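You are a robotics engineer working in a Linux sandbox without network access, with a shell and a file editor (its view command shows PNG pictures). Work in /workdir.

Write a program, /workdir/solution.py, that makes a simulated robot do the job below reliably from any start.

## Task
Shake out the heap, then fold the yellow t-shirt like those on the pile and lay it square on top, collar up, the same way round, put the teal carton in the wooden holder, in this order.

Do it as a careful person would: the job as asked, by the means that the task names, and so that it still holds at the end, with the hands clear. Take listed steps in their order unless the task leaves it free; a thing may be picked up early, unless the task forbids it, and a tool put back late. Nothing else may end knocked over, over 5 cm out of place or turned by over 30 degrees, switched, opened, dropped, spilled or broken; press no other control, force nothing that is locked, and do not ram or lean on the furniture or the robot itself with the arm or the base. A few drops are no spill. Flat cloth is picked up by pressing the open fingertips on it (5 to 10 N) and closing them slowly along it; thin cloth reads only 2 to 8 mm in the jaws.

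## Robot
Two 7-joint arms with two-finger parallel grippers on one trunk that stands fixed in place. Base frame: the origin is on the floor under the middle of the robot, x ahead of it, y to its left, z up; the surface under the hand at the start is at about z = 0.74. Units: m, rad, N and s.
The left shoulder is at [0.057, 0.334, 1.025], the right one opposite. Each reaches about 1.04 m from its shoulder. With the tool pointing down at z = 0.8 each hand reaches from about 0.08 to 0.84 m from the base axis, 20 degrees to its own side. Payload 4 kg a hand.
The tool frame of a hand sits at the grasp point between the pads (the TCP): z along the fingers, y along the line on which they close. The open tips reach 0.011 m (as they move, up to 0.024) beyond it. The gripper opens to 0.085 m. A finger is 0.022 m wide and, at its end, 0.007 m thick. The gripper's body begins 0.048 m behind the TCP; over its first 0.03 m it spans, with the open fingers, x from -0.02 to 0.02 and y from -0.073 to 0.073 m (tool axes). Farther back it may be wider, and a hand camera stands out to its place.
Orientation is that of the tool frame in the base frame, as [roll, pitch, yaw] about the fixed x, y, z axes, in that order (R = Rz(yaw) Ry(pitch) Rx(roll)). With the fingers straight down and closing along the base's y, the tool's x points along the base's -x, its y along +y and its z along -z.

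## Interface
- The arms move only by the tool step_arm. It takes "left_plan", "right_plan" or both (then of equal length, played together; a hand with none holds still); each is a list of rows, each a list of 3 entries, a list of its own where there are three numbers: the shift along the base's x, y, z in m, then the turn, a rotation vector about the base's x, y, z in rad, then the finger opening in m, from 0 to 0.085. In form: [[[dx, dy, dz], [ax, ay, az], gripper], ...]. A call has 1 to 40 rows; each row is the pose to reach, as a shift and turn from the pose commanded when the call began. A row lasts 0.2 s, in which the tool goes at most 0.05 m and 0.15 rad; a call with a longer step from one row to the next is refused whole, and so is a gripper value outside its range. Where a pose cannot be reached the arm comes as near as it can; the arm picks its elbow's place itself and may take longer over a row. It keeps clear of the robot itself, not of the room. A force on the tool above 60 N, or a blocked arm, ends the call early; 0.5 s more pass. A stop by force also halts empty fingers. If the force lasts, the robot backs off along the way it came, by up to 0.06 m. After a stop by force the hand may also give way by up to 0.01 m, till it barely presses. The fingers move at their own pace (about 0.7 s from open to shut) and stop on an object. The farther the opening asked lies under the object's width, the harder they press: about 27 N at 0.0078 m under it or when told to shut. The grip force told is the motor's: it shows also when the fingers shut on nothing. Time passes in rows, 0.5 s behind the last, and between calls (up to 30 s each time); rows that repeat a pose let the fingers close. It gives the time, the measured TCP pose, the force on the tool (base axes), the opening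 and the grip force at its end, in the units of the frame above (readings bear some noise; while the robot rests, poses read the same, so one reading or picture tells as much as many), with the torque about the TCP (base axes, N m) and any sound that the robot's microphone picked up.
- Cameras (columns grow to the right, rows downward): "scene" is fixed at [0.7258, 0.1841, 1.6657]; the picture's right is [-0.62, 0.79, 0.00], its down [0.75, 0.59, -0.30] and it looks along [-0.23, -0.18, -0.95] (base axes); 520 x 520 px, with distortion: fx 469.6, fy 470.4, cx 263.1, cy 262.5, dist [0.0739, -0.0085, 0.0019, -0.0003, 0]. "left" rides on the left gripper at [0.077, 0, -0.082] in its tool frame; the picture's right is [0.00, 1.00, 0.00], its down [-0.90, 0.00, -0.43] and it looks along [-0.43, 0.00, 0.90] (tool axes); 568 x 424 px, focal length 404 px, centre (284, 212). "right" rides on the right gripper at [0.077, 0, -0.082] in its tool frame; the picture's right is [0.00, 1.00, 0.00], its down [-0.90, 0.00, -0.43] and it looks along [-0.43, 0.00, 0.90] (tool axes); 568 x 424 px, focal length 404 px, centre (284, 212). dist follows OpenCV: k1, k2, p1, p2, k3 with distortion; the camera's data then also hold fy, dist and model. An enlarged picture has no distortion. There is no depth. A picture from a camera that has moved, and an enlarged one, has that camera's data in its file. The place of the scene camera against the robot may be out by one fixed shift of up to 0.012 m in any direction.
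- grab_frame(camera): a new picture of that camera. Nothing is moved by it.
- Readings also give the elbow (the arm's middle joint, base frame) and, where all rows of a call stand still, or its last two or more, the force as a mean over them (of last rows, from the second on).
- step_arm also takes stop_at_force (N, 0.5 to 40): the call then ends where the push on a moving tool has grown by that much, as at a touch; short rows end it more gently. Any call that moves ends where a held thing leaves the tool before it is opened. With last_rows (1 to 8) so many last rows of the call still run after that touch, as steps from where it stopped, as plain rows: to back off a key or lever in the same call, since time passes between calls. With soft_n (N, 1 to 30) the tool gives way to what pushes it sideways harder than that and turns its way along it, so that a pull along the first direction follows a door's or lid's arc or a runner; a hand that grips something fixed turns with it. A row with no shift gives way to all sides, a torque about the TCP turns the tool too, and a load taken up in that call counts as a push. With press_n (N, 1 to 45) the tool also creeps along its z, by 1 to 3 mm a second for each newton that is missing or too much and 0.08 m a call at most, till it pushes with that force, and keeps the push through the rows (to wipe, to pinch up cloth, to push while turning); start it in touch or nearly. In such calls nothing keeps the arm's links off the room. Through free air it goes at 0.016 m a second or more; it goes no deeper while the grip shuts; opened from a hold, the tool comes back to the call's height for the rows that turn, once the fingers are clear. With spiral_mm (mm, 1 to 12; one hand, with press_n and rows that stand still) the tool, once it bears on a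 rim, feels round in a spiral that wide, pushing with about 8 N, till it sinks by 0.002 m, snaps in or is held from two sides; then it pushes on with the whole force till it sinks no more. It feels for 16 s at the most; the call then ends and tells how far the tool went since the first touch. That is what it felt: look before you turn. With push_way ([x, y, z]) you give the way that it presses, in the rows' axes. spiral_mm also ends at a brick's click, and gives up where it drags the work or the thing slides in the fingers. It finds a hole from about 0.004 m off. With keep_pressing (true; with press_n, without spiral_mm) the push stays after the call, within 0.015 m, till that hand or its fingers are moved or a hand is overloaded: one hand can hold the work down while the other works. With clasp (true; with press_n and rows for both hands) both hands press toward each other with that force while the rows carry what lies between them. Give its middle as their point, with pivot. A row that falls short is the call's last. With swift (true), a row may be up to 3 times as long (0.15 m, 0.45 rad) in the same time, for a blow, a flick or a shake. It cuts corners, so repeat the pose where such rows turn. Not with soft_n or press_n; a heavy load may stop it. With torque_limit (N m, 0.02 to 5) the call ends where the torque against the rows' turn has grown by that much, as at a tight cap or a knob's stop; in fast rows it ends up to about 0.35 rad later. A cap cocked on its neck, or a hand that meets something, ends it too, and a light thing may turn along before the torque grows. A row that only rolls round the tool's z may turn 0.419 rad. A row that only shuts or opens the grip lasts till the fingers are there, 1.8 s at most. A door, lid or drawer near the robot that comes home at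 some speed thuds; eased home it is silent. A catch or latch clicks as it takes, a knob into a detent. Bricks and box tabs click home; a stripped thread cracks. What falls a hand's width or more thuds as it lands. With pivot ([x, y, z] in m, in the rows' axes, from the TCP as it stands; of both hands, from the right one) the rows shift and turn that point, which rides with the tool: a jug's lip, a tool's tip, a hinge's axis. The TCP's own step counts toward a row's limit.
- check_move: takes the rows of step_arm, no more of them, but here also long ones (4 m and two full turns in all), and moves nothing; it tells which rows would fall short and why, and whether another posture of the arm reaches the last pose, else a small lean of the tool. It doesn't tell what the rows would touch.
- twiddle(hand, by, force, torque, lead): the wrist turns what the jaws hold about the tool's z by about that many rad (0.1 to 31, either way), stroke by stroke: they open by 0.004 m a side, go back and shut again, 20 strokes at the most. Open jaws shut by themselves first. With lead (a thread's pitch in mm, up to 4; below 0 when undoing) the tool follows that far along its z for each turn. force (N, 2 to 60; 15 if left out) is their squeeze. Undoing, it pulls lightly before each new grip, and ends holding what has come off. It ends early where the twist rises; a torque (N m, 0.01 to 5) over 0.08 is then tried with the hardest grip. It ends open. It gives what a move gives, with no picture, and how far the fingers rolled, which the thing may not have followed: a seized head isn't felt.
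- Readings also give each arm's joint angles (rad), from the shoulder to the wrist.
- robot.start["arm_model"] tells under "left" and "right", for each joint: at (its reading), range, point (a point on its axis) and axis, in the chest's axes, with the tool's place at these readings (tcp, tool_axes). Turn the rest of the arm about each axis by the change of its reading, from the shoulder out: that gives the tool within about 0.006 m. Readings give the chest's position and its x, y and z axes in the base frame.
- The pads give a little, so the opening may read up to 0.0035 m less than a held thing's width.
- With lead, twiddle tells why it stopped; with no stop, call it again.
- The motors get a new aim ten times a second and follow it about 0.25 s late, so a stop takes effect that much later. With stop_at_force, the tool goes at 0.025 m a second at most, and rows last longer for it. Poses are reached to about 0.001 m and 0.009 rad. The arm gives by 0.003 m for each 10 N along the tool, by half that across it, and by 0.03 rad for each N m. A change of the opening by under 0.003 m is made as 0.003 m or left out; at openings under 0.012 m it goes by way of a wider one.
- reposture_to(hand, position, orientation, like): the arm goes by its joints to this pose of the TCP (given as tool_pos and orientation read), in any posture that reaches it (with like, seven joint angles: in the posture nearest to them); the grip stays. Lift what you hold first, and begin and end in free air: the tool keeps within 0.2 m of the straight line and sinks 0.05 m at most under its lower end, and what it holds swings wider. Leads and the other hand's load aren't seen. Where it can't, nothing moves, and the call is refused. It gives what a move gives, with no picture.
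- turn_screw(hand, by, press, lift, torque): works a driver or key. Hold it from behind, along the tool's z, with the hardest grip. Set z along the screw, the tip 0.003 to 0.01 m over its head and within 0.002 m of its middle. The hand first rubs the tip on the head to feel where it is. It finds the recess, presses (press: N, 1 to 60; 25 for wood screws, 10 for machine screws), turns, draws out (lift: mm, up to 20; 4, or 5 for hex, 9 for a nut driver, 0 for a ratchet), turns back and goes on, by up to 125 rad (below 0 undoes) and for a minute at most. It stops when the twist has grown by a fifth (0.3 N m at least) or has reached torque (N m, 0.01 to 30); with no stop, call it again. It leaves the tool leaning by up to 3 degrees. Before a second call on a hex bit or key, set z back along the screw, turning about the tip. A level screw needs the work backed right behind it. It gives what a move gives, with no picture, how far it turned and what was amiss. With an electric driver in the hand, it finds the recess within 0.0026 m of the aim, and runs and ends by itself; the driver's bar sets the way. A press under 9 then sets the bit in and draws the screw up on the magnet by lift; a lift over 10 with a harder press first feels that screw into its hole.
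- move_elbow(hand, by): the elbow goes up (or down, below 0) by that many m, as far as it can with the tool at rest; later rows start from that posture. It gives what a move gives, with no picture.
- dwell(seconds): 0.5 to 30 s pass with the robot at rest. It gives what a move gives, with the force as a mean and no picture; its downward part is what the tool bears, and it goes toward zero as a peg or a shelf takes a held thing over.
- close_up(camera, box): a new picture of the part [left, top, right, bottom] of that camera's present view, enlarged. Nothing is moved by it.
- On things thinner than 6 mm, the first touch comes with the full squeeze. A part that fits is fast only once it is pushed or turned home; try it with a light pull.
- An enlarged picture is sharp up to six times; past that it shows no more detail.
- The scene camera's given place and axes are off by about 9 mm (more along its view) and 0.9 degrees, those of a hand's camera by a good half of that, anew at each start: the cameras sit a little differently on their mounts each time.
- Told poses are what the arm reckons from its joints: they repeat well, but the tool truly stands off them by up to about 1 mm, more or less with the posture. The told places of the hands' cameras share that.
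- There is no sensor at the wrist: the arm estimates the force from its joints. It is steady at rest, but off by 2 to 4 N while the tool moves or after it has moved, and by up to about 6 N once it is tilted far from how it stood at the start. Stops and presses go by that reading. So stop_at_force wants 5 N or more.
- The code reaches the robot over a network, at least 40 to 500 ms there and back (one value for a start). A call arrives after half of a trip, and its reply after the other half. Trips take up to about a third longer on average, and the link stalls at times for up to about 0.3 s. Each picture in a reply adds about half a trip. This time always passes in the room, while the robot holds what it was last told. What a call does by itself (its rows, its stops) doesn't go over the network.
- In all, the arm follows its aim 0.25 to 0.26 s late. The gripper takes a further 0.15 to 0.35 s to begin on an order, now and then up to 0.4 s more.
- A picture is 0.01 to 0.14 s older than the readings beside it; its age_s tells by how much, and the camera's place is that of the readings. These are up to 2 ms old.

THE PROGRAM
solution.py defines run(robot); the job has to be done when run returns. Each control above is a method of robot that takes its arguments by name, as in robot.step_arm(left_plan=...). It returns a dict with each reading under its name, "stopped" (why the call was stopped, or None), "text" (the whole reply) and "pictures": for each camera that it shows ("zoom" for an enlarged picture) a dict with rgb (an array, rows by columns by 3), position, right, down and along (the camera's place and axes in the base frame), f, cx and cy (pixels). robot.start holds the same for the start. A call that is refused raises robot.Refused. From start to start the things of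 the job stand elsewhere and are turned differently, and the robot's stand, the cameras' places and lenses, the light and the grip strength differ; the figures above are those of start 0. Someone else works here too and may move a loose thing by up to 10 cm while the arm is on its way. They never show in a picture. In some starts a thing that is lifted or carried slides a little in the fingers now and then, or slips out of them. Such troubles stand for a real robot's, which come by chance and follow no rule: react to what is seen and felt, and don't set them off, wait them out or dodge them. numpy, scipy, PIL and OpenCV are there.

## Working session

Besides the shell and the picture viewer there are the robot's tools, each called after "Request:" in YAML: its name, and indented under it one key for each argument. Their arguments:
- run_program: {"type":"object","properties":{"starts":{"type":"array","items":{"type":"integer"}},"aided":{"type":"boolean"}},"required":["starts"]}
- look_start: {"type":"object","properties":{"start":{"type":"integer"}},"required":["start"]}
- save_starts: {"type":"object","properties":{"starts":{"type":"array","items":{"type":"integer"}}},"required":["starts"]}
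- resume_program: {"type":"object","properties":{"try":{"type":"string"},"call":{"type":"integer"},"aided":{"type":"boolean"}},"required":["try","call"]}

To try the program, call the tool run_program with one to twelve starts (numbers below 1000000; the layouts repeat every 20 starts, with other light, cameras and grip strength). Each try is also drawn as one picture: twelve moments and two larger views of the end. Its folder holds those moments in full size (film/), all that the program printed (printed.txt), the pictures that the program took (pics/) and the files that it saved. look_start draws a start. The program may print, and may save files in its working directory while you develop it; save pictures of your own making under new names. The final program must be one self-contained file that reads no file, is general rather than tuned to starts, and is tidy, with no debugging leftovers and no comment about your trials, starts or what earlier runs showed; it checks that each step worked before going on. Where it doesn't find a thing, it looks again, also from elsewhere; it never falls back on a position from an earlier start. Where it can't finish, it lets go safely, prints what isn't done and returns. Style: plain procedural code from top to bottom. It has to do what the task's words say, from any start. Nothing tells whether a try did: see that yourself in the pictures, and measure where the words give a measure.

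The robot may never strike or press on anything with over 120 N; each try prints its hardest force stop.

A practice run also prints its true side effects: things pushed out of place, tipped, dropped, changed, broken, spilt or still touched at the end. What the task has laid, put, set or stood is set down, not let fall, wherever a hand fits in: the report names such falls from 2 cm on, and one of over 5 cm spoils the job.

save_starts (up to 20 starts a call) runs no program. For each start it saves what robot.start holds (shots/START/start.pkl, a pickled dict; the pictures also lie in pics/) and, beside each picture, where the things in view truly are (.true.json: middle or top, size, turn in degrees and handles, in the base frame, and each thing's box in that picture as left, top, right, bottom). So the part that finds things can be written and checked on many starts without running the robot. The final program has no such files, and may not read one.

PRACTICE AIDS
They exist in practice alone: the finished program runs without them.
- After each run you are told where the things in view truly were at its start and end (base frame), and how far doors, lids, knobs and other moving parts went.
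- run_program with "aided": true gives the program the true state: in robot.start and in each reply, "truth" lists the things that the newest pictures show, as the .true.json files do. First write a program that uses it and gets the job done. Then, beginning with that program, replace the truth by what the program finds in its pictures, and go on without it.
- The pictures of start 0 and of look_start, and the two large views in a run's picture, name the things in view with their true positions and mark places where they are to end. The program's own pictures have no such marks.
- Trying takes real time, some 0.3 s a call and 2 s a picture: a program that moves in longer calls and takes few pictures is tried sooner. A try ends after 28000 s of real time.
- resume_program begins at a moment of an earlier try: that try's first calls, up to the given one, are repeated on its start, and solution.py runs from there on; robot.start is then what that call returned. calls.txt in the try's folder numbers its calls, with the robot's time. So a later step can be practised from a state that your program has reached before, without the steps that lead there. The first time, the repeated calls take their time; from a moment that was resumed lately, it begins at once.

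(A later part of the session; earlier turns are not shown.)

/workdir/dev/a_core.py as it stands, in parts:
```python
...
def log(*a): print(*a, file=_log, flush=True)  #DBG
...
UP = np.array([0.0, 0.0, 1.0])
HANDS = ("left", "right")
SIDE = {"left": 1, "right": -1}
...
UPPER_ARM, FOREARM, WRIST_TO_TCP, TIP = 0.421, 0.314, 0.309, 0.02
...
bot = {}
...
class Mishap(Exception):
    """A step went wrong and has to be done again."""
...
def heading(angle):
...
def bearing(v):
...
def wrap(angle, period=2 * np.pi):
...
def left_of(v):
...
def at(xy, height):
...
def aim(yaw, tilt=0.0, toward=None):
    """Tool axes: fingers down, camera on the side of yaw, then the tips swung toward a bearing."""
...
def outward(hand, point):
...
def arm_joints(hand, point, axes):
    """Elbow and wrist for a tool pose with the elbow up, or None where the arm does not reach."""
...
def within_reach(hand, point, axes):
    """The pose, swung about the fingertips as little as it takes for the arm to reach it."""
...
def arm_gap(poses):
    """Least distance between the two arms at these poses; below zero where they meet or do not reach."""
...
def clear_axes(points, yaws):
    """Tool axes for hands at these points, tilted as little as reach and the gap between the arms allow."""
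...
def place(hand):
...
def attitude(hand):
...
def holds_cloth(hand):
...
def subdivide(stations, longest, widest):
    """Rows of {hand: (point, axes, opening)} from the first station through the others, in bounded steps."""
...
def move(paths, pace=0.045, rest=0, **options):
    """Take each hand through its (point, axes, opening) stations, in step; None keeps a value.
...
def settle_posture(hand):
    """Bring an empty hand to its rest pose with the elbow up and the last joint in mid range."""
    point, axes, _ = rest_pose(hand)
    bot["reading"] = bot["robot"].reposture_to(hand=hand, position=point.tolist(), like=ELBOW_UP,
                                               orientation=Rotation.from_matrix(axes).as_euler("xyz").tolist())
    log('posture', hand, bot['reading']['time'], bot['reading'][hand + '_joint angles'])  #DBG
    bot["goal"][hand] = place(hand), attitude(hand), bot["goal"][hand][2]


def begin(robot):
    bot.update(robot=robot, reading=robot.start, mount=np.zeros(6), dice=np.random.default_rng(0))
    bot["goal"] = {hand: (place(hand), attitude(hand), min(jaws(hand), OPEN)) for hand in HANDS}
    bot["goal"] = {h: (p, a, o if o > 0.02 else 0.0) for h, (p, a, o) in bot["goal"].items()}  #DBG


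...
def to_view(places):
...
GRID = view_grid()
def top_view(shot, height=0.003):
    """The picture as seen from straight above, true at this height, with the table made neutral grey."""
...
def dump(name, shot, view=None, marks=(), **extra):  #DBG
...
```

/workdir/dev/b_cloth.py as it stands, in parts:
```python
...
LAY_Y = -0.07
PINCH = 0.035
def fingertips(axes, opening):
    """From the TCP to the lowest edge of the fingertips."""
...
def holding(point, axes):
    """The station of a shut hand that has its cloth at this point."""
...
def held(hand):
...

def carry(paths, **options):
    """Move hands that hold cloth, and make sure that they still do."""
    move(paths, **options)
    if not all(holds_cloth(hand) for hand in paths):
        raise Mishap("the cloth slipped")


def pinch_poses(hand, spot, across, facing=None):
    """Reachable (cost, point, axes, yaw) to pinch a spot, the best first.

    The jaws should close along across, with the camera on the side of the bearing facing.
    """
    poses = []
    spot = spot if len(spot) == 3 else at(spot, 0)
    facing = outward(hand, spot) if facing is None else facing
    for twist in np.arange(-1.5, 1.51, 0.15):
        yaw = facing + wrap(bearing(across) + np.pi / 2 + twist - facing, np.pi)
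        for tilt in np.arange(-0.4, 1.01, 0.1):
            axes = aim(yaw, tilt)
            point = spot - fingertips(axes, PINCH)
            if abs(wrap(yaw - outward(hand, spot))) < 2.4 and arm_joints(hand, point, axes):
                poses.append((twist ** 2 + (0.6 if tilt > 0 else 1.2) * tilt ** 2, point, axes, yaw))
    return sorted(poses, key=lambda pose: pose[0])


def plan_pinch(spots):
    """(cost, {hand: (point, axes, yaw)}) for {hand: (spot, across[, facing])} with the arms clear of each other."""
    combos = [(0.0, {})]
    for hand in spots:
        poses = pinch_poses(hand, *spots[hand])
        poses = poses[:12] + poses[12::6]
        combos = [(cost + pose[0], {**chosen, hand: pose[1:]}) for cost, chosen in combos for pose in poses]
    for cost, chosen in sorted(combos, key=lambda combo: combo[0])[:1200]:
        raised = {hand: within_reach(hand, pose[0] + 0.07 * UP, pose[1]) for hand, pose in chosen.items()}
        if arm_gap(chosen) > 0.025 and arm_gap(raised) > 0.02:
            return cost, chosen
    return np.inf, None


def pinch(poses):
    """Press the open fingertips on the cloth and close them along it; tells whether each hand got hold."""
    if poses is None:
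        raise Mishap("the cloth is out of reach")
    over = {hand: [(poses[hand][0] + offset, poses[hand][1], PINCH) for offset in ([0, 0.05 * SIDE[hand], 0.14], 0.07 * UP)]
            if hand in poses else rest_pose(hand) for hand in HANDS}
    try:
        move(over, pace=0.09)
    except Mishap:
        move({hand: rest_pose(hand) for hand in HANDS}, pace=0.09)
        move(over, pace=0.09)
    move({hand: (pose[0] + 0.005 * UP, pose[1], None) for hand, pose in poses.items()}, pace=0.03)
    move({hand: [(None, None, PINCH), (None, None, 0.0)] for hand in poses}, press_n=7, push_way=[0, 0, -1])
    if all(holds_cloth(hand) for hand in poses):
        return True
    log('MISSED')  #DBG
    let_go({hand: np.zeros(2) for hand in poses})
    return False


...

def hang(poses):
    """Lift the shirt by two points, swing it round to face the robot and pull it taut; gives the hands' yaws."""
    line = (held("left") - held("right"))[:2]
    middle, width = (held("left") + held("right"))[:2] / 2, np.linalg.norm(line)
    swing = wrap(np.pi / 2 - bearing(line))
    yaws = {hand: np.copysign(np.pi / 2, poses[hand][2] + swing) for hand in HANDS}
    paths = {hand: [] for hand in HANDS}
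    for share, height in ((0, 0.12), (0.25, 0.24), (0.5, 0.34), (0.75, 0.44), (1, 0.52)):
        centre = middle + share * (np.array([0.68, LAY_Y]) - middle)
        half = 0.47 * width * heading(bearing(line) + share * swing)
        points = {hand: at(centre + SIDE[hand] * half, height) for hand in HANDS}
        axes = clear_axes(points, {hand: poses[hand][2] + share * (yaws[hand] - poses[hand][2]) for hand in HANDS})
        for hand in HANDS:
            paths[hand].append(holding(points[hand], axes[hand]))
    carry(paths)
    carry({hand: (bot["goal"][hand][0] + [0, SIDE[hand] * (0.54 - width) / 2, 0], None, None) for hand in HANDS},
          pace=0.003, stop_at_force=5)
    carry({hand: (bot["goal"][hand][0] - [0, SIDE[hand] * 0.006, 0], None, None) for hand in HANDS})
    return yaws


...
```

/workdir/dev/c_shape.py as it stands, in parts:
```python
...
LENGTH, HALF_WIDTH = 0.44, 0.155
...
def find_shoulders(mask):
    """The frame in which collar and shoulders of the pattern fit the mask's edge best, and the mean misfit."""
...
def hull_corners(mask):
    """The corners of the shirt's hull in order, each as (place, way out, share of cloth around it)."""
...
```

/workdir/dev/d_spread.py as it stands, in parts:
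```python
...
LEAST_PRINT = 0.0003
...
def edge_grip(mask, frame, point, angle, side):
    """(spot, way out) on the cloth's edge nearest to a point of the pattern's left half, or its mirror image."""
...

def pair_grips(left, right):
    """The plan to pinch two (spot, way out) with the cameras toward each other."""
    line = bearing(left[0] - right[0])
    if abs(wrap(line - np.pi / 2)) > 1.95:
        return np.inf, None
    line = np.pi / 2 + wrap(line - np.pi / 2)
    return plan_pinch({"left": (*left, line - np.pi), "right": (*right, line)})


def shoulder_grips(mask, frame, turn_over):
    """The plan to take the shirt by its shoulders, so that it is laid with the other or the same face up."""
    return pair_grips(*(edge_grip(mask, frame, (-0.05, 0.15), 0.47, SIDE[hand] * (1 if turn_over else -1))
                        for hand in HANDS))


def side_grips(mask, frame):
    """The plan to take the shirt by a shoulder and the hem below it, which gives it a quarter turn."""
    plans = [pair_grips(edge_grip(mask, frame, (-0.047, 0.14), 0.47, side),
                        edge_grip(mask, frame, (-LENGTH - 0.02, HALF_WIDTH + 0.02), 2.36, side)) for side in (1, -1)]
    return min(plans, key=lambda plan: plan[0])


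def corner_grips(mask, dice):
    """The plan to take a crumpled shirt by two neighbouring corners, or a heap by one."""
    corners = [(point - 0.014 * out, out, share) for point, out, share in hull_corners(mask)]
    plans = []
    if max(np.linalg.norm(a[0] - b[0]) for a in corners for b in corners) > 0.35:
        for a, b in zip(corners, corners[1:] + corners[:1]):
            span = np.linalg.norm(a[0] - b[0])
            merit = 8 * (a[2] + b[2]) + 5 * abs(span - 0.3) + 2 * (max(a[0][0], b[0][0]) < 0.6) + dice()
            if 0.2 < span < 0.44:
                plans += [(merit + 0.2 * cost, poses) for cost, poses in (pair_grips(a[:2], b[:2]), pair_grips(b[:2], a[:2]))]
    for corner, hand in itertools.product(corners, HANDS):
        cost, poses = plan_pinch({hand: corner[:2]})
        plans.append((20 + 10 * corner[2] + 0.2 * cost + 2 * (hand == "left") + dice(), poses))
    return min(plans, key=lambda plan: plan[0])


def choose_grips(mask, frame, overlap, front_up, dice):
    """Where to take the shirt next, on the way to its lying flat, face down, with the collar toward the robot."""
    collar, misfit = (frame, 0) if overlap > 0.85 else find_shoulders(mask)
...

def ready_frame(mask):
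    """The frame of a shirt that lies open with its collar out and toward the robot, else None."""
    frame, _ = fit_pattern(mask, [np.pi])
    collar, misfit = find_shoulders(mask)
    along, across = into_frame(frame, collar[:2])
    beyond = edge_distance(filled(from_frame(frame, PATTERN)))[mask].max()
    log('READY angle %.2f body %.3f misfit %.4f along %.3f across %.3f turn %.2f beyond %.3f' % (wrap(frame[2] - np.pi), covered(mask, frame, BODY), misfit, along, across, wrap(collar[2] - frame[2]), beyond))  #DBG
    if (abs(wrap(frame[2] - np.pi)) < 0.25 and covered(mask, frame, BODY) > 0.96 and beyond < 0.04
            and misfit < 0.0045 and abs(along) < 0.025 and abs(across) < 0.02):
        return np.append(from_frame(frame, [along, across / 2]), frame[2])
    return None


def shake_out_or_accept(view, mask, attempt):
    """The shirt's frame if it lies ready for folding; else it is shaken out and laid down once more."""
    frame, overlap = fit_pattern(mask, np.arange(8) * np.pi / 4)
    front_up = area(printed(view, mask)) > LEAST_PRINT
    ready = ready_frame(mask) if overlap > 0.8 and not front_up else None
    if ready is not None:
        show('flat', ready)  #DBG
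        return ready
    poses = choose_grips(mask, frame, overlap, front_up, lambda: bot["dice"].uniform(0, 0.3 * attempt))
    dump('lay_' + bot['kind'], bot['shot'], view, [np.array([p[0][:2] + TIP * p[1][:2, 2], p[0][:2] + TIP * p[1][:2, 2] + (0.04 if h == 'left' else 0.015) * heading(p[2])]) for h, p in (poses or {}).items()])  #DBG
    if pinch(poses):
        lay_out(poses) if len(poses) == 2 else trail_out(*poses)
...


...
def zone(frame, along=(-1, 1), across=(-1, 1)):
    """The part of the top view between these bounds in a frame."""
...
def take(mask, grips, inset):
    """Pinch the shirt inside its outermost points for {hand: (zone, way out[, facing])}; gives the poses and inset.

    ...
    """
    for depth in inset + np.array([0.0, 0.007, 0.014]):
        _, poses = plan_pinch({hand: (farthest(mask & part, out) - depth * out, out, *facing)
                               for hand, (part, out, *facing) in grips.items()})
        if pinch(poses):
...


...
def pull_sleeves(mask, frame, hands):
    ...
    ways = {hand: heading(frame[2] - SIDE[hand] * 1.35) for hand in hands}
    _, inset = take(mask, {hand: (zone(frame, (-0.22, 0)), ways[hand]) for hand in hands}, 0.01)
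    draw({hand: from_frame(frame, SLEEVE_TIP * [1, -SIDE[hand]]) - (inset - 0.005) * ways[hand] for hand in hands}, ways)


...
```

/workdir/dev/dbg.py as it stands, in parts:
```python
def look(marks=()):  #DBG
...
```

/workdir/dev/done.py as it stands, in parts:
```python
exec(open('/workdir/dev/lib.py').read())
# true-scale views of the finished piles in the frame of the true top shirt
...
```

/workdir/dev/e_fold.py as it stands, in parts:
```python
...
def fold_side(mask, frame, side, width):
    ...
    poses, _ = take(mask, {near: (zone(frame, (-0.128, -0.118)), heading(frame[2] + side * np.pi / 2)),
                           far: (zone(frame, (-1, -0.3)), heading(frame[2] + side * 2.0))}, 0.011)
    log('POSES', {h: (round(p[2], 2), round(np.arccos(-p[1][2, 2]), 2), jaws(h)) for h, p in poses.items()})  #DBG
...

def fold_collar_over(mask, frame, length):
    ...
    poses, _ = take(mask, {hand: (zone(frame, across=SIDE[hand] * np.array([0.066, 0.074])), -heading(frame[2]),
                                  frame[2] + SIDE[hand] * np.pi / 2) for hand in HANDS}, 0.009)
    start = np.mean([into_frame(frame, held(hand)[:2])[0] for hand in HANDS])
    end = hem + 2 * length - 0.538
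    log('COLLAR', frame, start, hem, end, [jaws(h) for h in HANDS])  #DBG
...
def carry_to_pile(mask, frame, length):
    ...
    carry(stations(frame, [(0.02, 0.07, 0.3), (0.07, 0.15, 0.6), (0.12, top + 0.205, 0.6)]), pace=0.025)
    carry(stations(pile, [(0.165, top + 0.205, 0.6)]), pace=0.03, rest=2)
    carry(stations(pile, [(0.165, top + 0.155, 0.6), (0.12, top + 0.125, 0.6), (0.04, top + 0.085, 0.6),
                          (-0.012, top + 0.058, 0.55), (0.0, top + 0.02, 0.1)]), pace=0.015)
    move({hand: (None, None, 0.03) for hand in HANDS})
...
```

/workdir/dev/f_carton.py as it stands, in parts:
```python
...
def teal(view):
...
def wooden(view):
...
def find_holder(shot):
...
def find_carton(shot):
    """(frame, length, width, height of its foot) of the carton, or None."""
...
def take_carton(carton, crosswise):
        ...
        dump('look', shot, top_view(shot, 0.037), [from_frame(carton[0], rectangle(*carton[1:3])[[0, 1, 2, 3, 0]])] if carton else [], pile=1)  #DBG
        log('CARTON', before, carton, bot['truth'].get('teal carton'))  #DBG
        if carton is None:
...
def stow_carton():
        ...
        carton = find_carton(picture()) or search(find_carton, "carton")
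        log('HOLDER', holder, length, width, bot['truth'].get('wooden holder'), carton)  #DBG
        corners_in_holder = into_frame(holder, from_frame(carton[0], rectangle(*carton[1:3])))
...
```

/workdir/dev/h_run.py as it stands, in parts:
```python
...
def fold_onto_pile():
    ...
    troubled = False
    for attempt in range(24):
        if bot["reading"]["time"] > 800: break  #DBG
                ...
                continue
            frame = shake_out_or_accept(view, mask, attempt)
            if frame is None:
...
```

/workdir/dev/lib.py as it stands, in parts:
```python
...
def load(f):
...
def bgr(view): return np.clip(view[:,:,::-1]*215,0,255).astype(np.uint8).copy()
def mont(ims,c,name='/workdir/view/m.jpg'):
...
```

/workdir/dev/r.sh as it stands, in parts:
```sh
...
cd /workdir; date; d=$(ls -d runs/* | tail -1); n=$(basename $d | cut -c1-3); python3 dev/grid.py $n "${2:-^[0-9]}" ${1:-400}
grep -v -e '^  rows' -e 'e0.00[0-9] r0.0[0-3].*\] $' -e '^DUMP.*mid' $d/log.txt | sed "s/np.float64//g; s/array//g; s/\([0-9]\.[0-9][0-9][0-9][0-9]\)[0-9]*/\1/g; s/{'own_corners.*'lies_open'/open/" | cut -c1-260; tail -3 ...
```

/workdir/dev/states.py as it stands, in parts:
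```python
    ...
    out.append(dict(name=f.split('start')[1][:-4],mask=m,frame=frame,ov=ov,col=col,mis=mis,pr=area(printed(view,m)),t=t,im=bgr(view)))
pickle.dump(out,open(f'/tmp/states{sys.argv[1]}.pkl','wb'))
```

View /workdir/view/m.jpg

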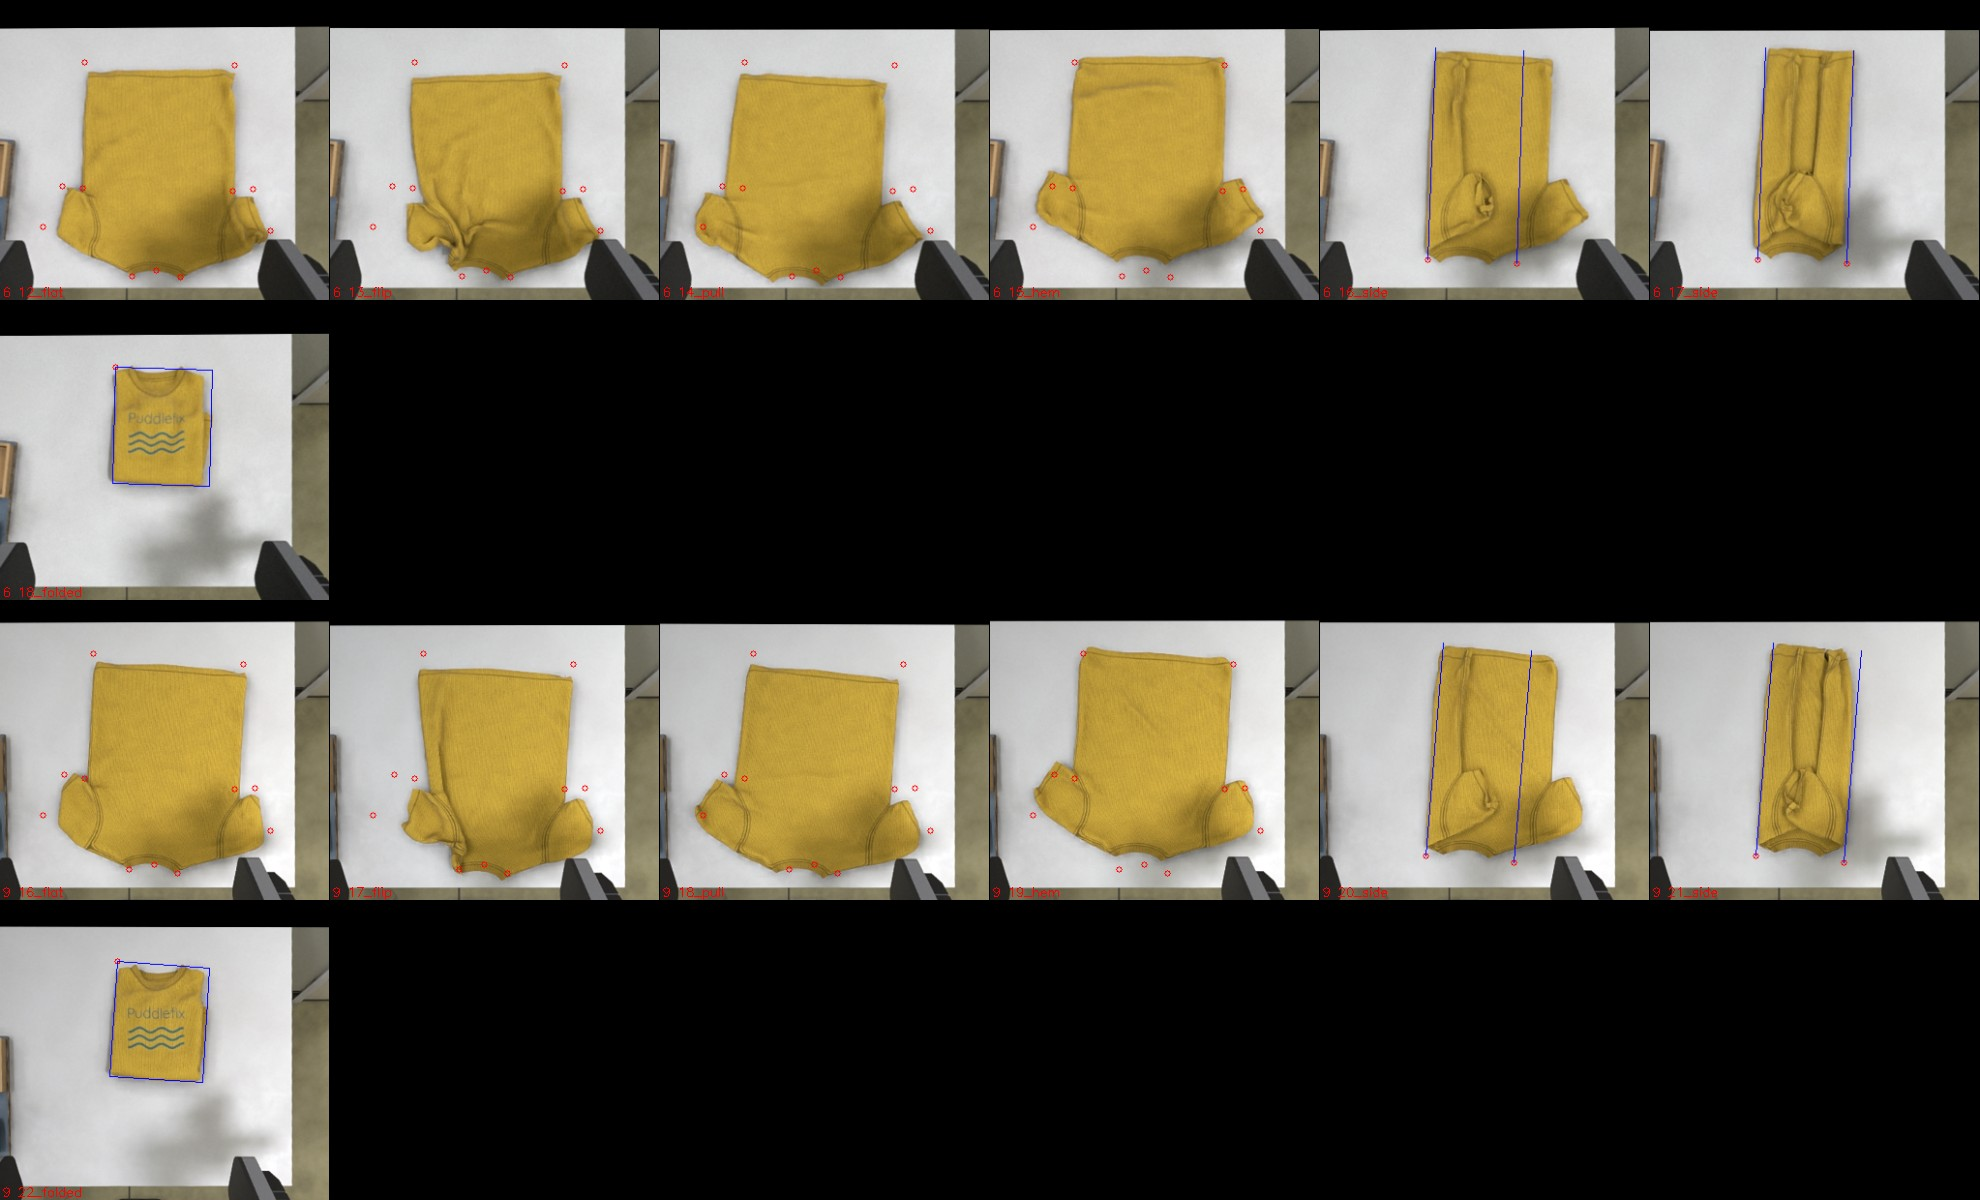

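```bash
cd /workdir; mkdir -p dev/old/v2; cp dev/[a-h]_*.py dev/old/v2/; python3 - <<'E'
s=open('dev/b_cloth.py').read()
a=s.index('def carry('); b=s.index('def pinch(poses)')
s=s[:a]+'''def carry(paths, **options):
    """Move hands that hold cloth, and make sure that they get there and still hold it."""
    stopped = move(paths, **options)
    if not all(holds_cloth(hand) for hand in paths):
        raise Mishap("the cloth slipped")
    if stopped and "stop_at_force" not in options:
        raise Mishap("an arm was held up")


def pinch_poses(hand, spot, across, yaw_cost=lambda yaw: 0.0):
    """Reachable (cost, point, axes, yaw) to pinch a spot with the jaws closing along across, the best first."""
    poses = []
    spot = spot if len(spot) == 3 else at(spot, 0)
    for yaw in outward(hand, spot) + np.arange(-2.4, 2.41, 0.15):
        twist = wrap(yaw - bearing(across) - np.pi / 2, np.pi)
        for tilt in np.arange(-0.4, 1.01, 0.1):
            axes = aim(yaw, tilt)
            point = spot - fingertips(axes, PINCH)
            cost = twist ** 2 + (0.6 if tilt > 0 else 1.2) * tilt ** 2 + yaw_cost(yaw)
            if cost < 5 and arm_joints(hand, point, axes):
                poses.append((cost, point, axes, yaw))
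    return sorted(poses, key=lambda pose: pose[0])


def facing(angle):
    """The cost of a yaw for a hand that is to have its camera on the side of this bearing."""
    return lambda yaw: np.inf if abs(yaw - angle) > np.pi / 2 else 0.0


def plan_pinch(spots):
    """(cost, {hand: (point, axes, yaw)}) for {hand: (spot, across[, yaw cost])} with the arms clear of each other."""
    combos = [(0.0, {})]
    for hand in spots:
        poses = pinch_poses(hand, *spots[hand])
        poses = poses[:12] + poses[12::5]
        combos = [(cost + pose[0], {**chosen, hand: pose[1:]}) for cost, chosen in combos for pose in poses]
    for cost, chosen in sorted(combos, key=lambda combo: combo[0])[:1500]:
        if arm_gap(chosen) > 0.03 and arm_gap({hand: within_reach(hand, point + 0.07 * UP, axes)
                                               for hand, (point, axes, _) in chosen.items()}) > 0.028:
            return cost, chosen
    return np.inf, None


'''+s[b:]
a=s.index('def hang(poses)'); b=s.index('    carry({hand: (bot["goal"][hand][0] + [0, SIDE[hand] * (0.54')
s=s[:a]+'''def lift_path(ends, yaws):
    """Stations that lift two held spots and swing them round to face the robot, and the hands' yaws at the end."""
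    line, middle = ends["left"] - ends["right"], (ends["left"] + ends["right"]) / 2
    swing = wrap(np.pi / 2 - bearing(line))
    last = {hand: np.copysign(np.pi / 2, yaws[hand] + swing) for hand in HANDS}
    paths = {hand: [] for hand in HANDS}
    for share, height in ((0, 0.12), (0.25, 0.24), (0.5, 0.34), (0.75, 0.44), (1, 0.52)):
        centre = middle + share * (np.array([0.68, LAY_Y]) - middle)
        half = 0.47 * np.linalg.norm(line) * heading(bearing(line) + share * swing)
        points = {hand: at(centre + SIDE[hand] * half, height) for hand in HANDS}
        axes = clear_axes(points, {hand: yaws[hand] + share * (last[hand] - yaws[hand]) for hand in HANDS})
        for hand in HANDS:
            paths[hand].append(holding(points[hand], axes[hand]))
    return paths, last


def hang(poses):
    """Lift the shirt by two points so that it faces the robot, and pull it taut; gives the hands' yaws."""
    width = np.linalg.norm(held("left") - held("right"))
    paths, yaws = lift_path({hand: held(hand)[:2] for hand in HANDS}, {hand: poses[hand][2] for hand in HANDS})
    carry(paths)
'''+s[b:]
open('dev/b_cloth.py','w').write(s)

s=open('dev/d_spread.py').read()
a=s.index('def pair_grips'); b=s.index('def ready_frame')
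s=s[:a]+'''def pair_grips(left, right):
    """The plan to pinch two (spot, way out) and hang the shirt from them without twisting it."""
    swing = wrap(np.pi / 2 - bearing(left[0] - right[0]))
    if abs(swing) > 1.95:
        return np.inf, None

    def yaw_cost(hand):
        return lambda yaw: 0.2 * (abs(yaw + swing) - np.pi / 2) ** 2 + 0.4 * ((yaw + swing) * SIDE[hand] > 0)

    cost, poses = plan_pinch({"left": (*left, yaw_cost("left")), "right": (*right, yaw_cost("right"))})
    return cost + 0.3 * swing ** 2, poses


def edge_grips(mask, one, other, turn_over):
    """The plan to take the shirt by the ends of an edge, so that it is laid with the other or the same face up."""
    lies_left = (GRID[mask].mean(axis=0) - other[0]) @ left_of(one[0] - other[0]) > 0
    return pair_grips(one, other) if lies_left == turn_over else pair_grips(other, one)


def shoulder_grips(mask, frame, turn_over):
    return pair_grips(*(edge_grip(mask, frame, (-0.05, 0.15), 0.47, SIDE[hand] * (1 if turn_over else -1))
                        for hand in HANDS))


def side_grips(mask, frame, turn_over):
    """The plan to take the shirt by a shoulder and the hem below it, so that it is laid crosswise."""
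    plans = [edge_grips(mask, edge_grip(mask, frame, (-0.047, 0.14), 0.47, side),
                        edge_grip(mask, frame, (-LENGTH - 0.02, HALF_WIDTH + 0.02), 2.36, side), turn_over)
             for side in (1, -1)]
    return min(plans, key=lambda plan: plan[0])


def corner_grips(mask, dice):
    """The plan to take a crumpled shirt by two neighbouring corners, or a heap by one."""
    corners = [(point - 0.014 * out, out, share) for point, out, share in hull_corners(mask)]
    plans = []
    if max(np.linalg.norm(a[0] - b[0]) for a in corners for b in corners) > 0.35:
        for a, b in zip(corners, corners[1:] + corners[:1]):
            span = np.linalg.norm(a[0] - b[0])
            merit = 8 * (a[2] + b[2]) + 5 * abs(span - 0.3) + 2 * (max(a[0][0], b[0][0]) < 0.6) + dice()
            if 0.2 < span < 0.44:
                plans += [(merit + 0.2 * cost, poses) for cost, poses in (pair_grips(a[:2], b[:2]), pair_grips(b[:2], a[:2]))]
    for corner, hand in itertools.product(corners, HANDS):
        cost, poses = plan_pinch({hand: (*corner[:2], facing(0))})
        plans.append((20 + 10 * corner[2] + 0.2 * cost + 2 * (hand == "left") + dice(), poses))
    return min(plans, key=lambda plan: plan[0])


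def choose_grips(mask, frame, overlap, front_up):
    """Where to take the shirt next, on the way to its lying flat, face down, with the collar toward the robot.

    A kind of grip that has been used twice in a row is passed over.
    """
    collar, misfit = (frame, 0) if overlap > 0.85 else find_shoulders(mask)
    log('CHOOSE overlap %.2f misfit %.4f front %d' % (overlap, misfit, front_up), np.round(frame, 2), np.round(collar, 2))  #DBG
    used = bot["grips used"]
    for kind, suits, plan in (("shoulders", misfit < 0.0045 and not front_up, lambda: shoulder_grips(mask, collar, False)),
                              ("side", overlap > 0.76, lambda: side_grips(mask, frame, front_up)),
                              ("collar", misfit < 0.0045, lambda: min((shoulder_grips(mask, collar, turn_over)
                                                                       for turn_over in (False, True)),
                                                                      key=lambda found: found[0]))):
        poses = plan()[1] if suits and used[-2:] != [kind, kind] else None
        if poses:
            used.append(kind)
            return poses
    used.append("corners")
    return corner_grips(mask, lambda: bot["dice"].uniform(0, 0.3 * len(used)))[1]


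'''+s[b:]
s=s.replace("def shake_out_or_accept(view, mask, attempt):","def shake_out_or_accept(view, mask):")
s=s.replace('''    poses = choose_grips(mask, frame, overlap, front_up, lambda: bot["dice"].uniform(0, 0.3 * attempt))
    dump('lay_' + bot['kind'],''','''    poses = choose_grips(mask, frame, overlap, front_up)
    dump('lay_' + bot['grips used'][-1][:4],''')
s=s.replace('''{hand: (zone, way out[, facing])}''','''{hand: (zone, way out, camera's side)}''')
s=s.replace('''out, out, *facing)
                               for hand, (part, out, *facing) in grips.items()})''','''out, out, facing(side))
                               for hand, (part, out, side) in grips.items()})''')
s=s.replace("(zone(frame, (-0.22, 0)), ways[hand]) for hand in hands}, 0.01)","(zone(frame, (-0.22, 0)), ways[hand], 0) for hand in hands}, 0.01)")
open('dev/d_spread.py','w').write(s)
s=open('dev/h_run.py').read()
s=s.replace("shake_out_or_accept(view, mask, attempt)","shake_out_or_accept(view, mask)").replace("for attempt in range(24)","for _ in range(24)")
open('dev/h_run.py','w').write(s)
s=open('dev/a_core.py').read()
s=s.replace('''    bot["goal"] = {hand: (place(hand), attitude(hand), min(jaws''','''    bot["grips used"] = []
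    bot["goal"] = {hand: (place(hand), attitude(hand), min(jaws''')
open('dev/a_core.py','w').write(s)
E
grep -n "take(\|plan_pinch(" dev/[a-h]_*.py; grep -h POSES runs/030*/log.txt runs/028*/log.txt | sed 's/np.float64//g'
```

```text
dev/b_cloth.py:53:def plan_pinch(spots):
dev/d_spread.py:42:    cost, poses = plan_pinch({"left": (*left, yaw_cost("left")), "right": (*right, yaw_cost("right"))})
dev/d_spread.py:76:        cost, poses = plan_pinch({hand: (*corner[:2], facing(0))})
dev/d_spread.py:138:def take(mask, grips, inset):
dev/d_spread.py:144:        _, poses = plan_pinch({hand: (farthest(mask & part, out) - depth * out, out, facing(side))
dev/d_spread.py:153:    return take(mask, {hand: (True, heading(angle + SIDE[hand] * np.pi / 4), angle - SIDE[hand] * np.pi / 4)
dev/d_spread.py:167:    poses, _ = take(mask, {hand: (zone(frame, across=-SIDE[hand] * np.array([0.155, 0.165])),
dev/d_spread.py:178:    _, inset = take(mask, {hand: (zone(frame, (-0.22, 0)), ways[hand], 0) for hand in hands}, 0.01)
dev/e_fold.py:15:    poses, _ = take(mask, {near: (zone(frame, (-0.128, -0.118)), heading(frame[2] + side * np.pi / 2)),
dev/e_fold.py:32:    poses, _ = take(mask, {hand: (zone(frame, across=SIDE[hand] * np.array([0.066, 0.074])), -heading(frame[2]),
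dev/e_fold.py:195:    if pinch(plan_pinch({"left": (at(spots[np.argmax(heights)], top + 0.015), heading(np.pi / 2))})[1]):
POSES {'right': ((-0.04), (0.7), 0.0033), 'left': ((-0.61), (0.8), 0.0044)}
POSES {'left': ((-0.34), (0.7), 0.0024), 'right': ((0.39), (0.6), 0.0033)}
POSES {'right': ((0.07), (0.8), 0.0031), 'left': ((-0.51), (0.8), 0.0031)}
POSES {'left': ((-0.38), (0.6), 0.0028), 'right': ((0.35), (0.6), 0.0031)}
POSES {'right': ((0.07), (0.6), 0.0019), 'left': ((-0.66), (0.7), 0.0019)}
POSES {'left': ((-0.23), (0.8), 0.0024), 'right': ((0.5), (0.8), 0.0032)}
```

```bash
cd /workdir; python3 - <<'E'
s=open('dev/e_fold.py').read()
s=s.replace("heading(frame[2] + side * np.pi / 2)),\n","heading(frame[2] + side * np.pi / 2), 0),\n").replace("heading(frame[2] + side * 2.0))}, 0.011)","heading(frame[2] + side * 2.0), 0)}, 0.011)")
s=s.replace("top + 0.015), heading(np.pi / 2))})[1]):","top + 0.015), heading(np.pi / 2), facing(0))})[1]):")
s=s.replace("for hand in HANDS}, 0.009)","for hand in HANDS}, 0.012)").replace("end = hem + 2 * length - 0.538","end = hem + 2 * length - 0.533")
s=s.replace("(-0.012, top + 0.058, 0.55), (0.0, top + 0.02, 0.1)","(-0.005, top + 0.058, 0.55), (0.007, top + 0.02, 0.1)")
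s=s.replace("[(0.165, top + 0.205, 0.6)]","[(0.17, top + 0.205, 0.6)]").replace("(0.165, top + 0.155, 0.6), (0.12, top + 0.125, 0.6), (0.04, top + 0.085, 0.6)","(0.17, top + 0.155, 0.6), (0.125, top + 0.125, 0.6), (0.045, top + 0.085, 0.6)")
open('dev/e_fold.py','w').write(s)
s=open('dev/b_cloth.py').read()
s=s.replace("across, yaw_cost=lambda yaw: 0.0):","across, yaw_cost):").replace("if cost < 5 and arm_joints","if cost < 5 and abs(yaw) < 2.9 and arm_joints").replace("(spot, across[, yaw cost])","(spot, across, yaw cost)")
open('dev/b_cloth.py','w').write(s)
E
cat > dev/plans.py <<'E'
exec(open('/workdir/dev/lib.py').read())
S=pickle.load(open(f'/tmp/states{sys.argv[1]}.pkl','rb'))
S=S[int(sys.argv[2])::int(sys.argv[3])]
bot['dice']=np.random.default_rng(0); ims=[]
for s in S:
    bot['grips used']=[]; t0=time.time()
    poses=choose_grips(s['mask'],s['frame'],s['ov'],s['pr']>LEAST_PRINT)
    im=s['im'].copy(); txt=bot['grips used'][-1][:4]; gap=1
    if poses and len(poses)==2:
        ends={h:(p[0]+TIP*p[1][:,2])[:2] for h,p in poses.items()}
        paths,last=lift_path(ends,{h:poses[h][2] for h in HANDS})
        st=[{h:[poses[h][0],poses[h][1],0] for h in HANDS}]+[{h:list(paths[h][k]) for h in HANDS} for k in range(5)]
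        rows=[{h:within_reach(h,*p[:2]) for h,p in r.items()} for r in subdivide(st,0.045,0.12)]
        gap=min(arm_gap(r) for r in rows)
        txt+=' g%.3f %+.0f%+.0f'%(gap,last['left'],last['right'])
    for h,p in (poses or {}).items():
        e=(p[0]+TIP*p[1][:,2])[:2]; q=np.round(to_view(np.array([e,e+0.05*heading(p[2])]))).astype(np.int32)
        c=(255,0,0) if h=='left' else (0,0,255); cv2.circle(im,tuple(q[0].tolist()),5,c,-1); cv2.polylines(im,[q],False,c,2)
    im=cv2.resize(im[30:340,220:560],(200,182),interpolation=cv2.INTER_AREA)
    cv2.putText(im,s['name'][:5]+' '+txt,(2,11),0,0.42,(255,255,255) if gap>0.015 else (0,0,255),1); cv2.putText(im,'%.1fs'%(time.time()-t0),(2,178),0,0.4,(0,0,255),1); ims.append(im)
mont(ims,10)
E
time python3 dev/plans.py 030 0 3
```

```text
real	0m12.838s
user	0m12.877s
sys	0m0.168s
```

View /workdir/view/m.jpg

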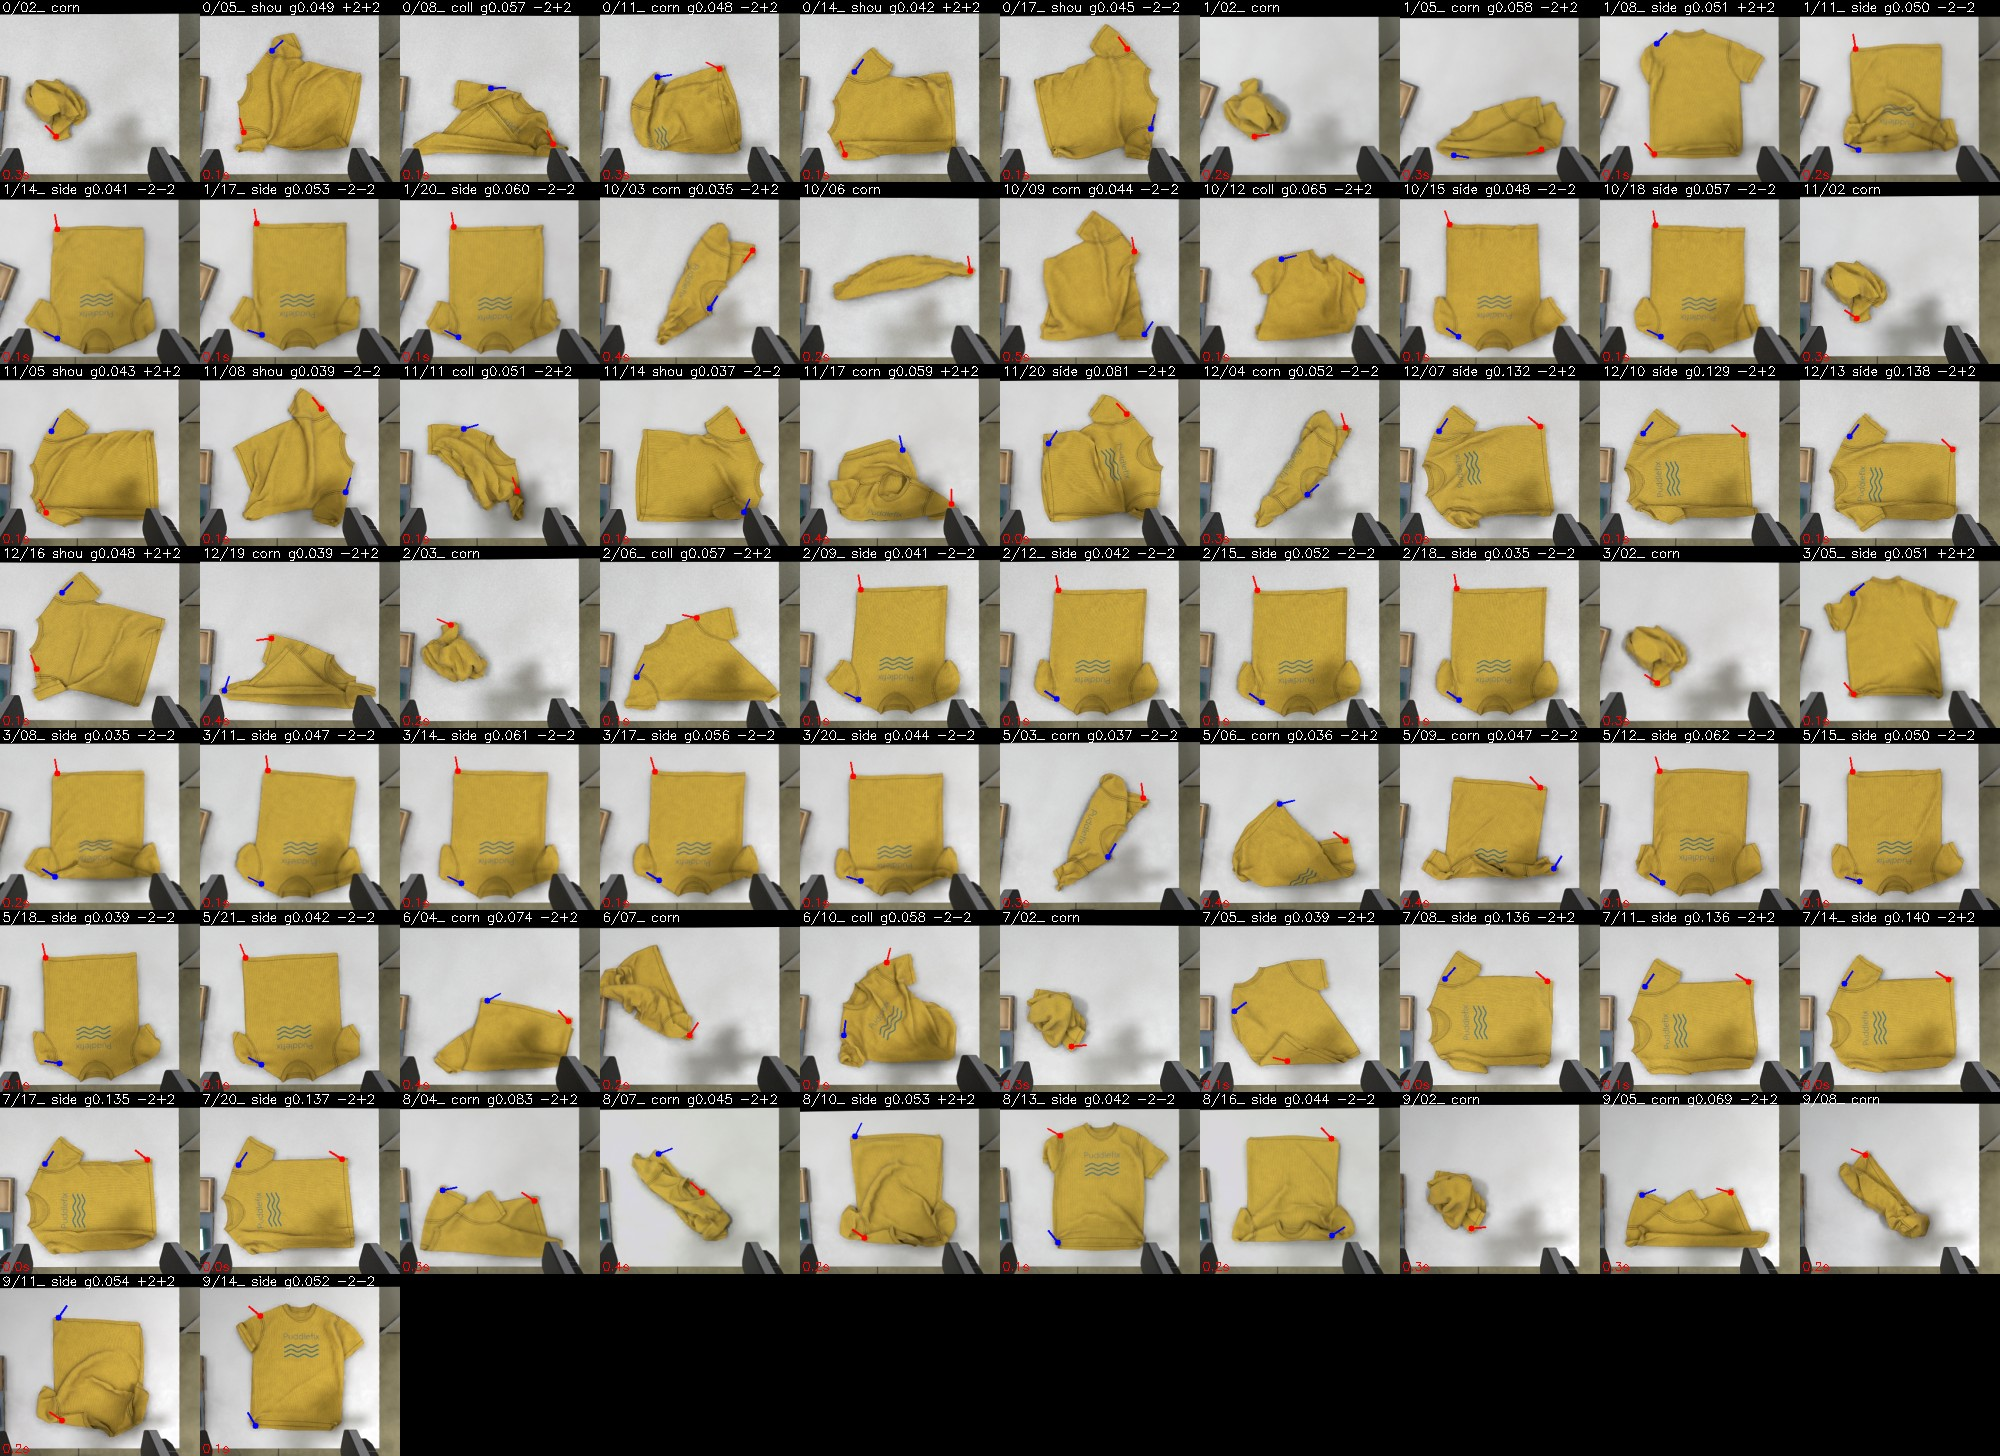

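```bash
cd /workdir; cat > dev/cart.py <<'E'
exec(open('/workdir/dev/lib.py').read())
ims=[]; n=0; errs=[]; herr=[]
for f in sorted(sum([glob.glob(f'/workdir/runs/{r}_start*/*look.pkl') for r in sys.argv[1:]],[])):
    d=load(f); s=d['shot']; t=d['truth'].get('teal carton'); 
    if not t: continue
    n+=1
    c=find_carton(s); e=None if c is None else np.linalg.norm(c[0][:2]-t['centre'][:2]); da=None if c is None else wrap(c[0][2]-np.radians(t['yaw']+90),np.pi)
    hh=d['truth'].get('wooden holder'); h=find_holder(s) if s['position'][2]>1.15 else 0
    if h and hh: herr.append(np.linalg.norm(h[0][:2]-hh['top'][:2]))
    if c is not None: errs.append((e,abs(da)))
    if c is None or e>0.005 or abs(da)>0.12 or h is None:
        v=top_view(s,0.03); q=np.round(to_view(np.array(t['centre'][:2]))).astype(int)
        a=bgr(v); m=teal(v); b=a.copy(); b[m]=(255,0,255); b[wooden(v)]=(0,255,0)
        cr=lambda i:cv2.resize(np.pad(i,((60,60),(60,60),(0,0)))[q[1]+10:q[1]+110,q[0]+10:q[0]+110],(200,200),interpolation=cv2.INTER_NEAREST)
        a,b=cr(a),cr(b); cv2.putText(a,f[14:17]+' '+f.split('start')[1][:5]+' %s %s'%(e and round(e,3),'noH' if h is None else ''),(2,12),0,0.45,(0,0,255),1); ims+=[a,b]
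print(n,len(ims)//2,'carton',np.round(np.percentile(errs,[50,90,100],axis=0),3).tolist(),'holder',np.round(np.percentile(herr,[50,90,100]),4))
if ims: mont(ims[:80],10)
E
python3 dev/cart.py 030
```

```text
54 14 carton [[0.001, 0.013], [0.005, 0.035], [0.009, 0.052]] holder [0.0014 0.0022 0.0024]
```

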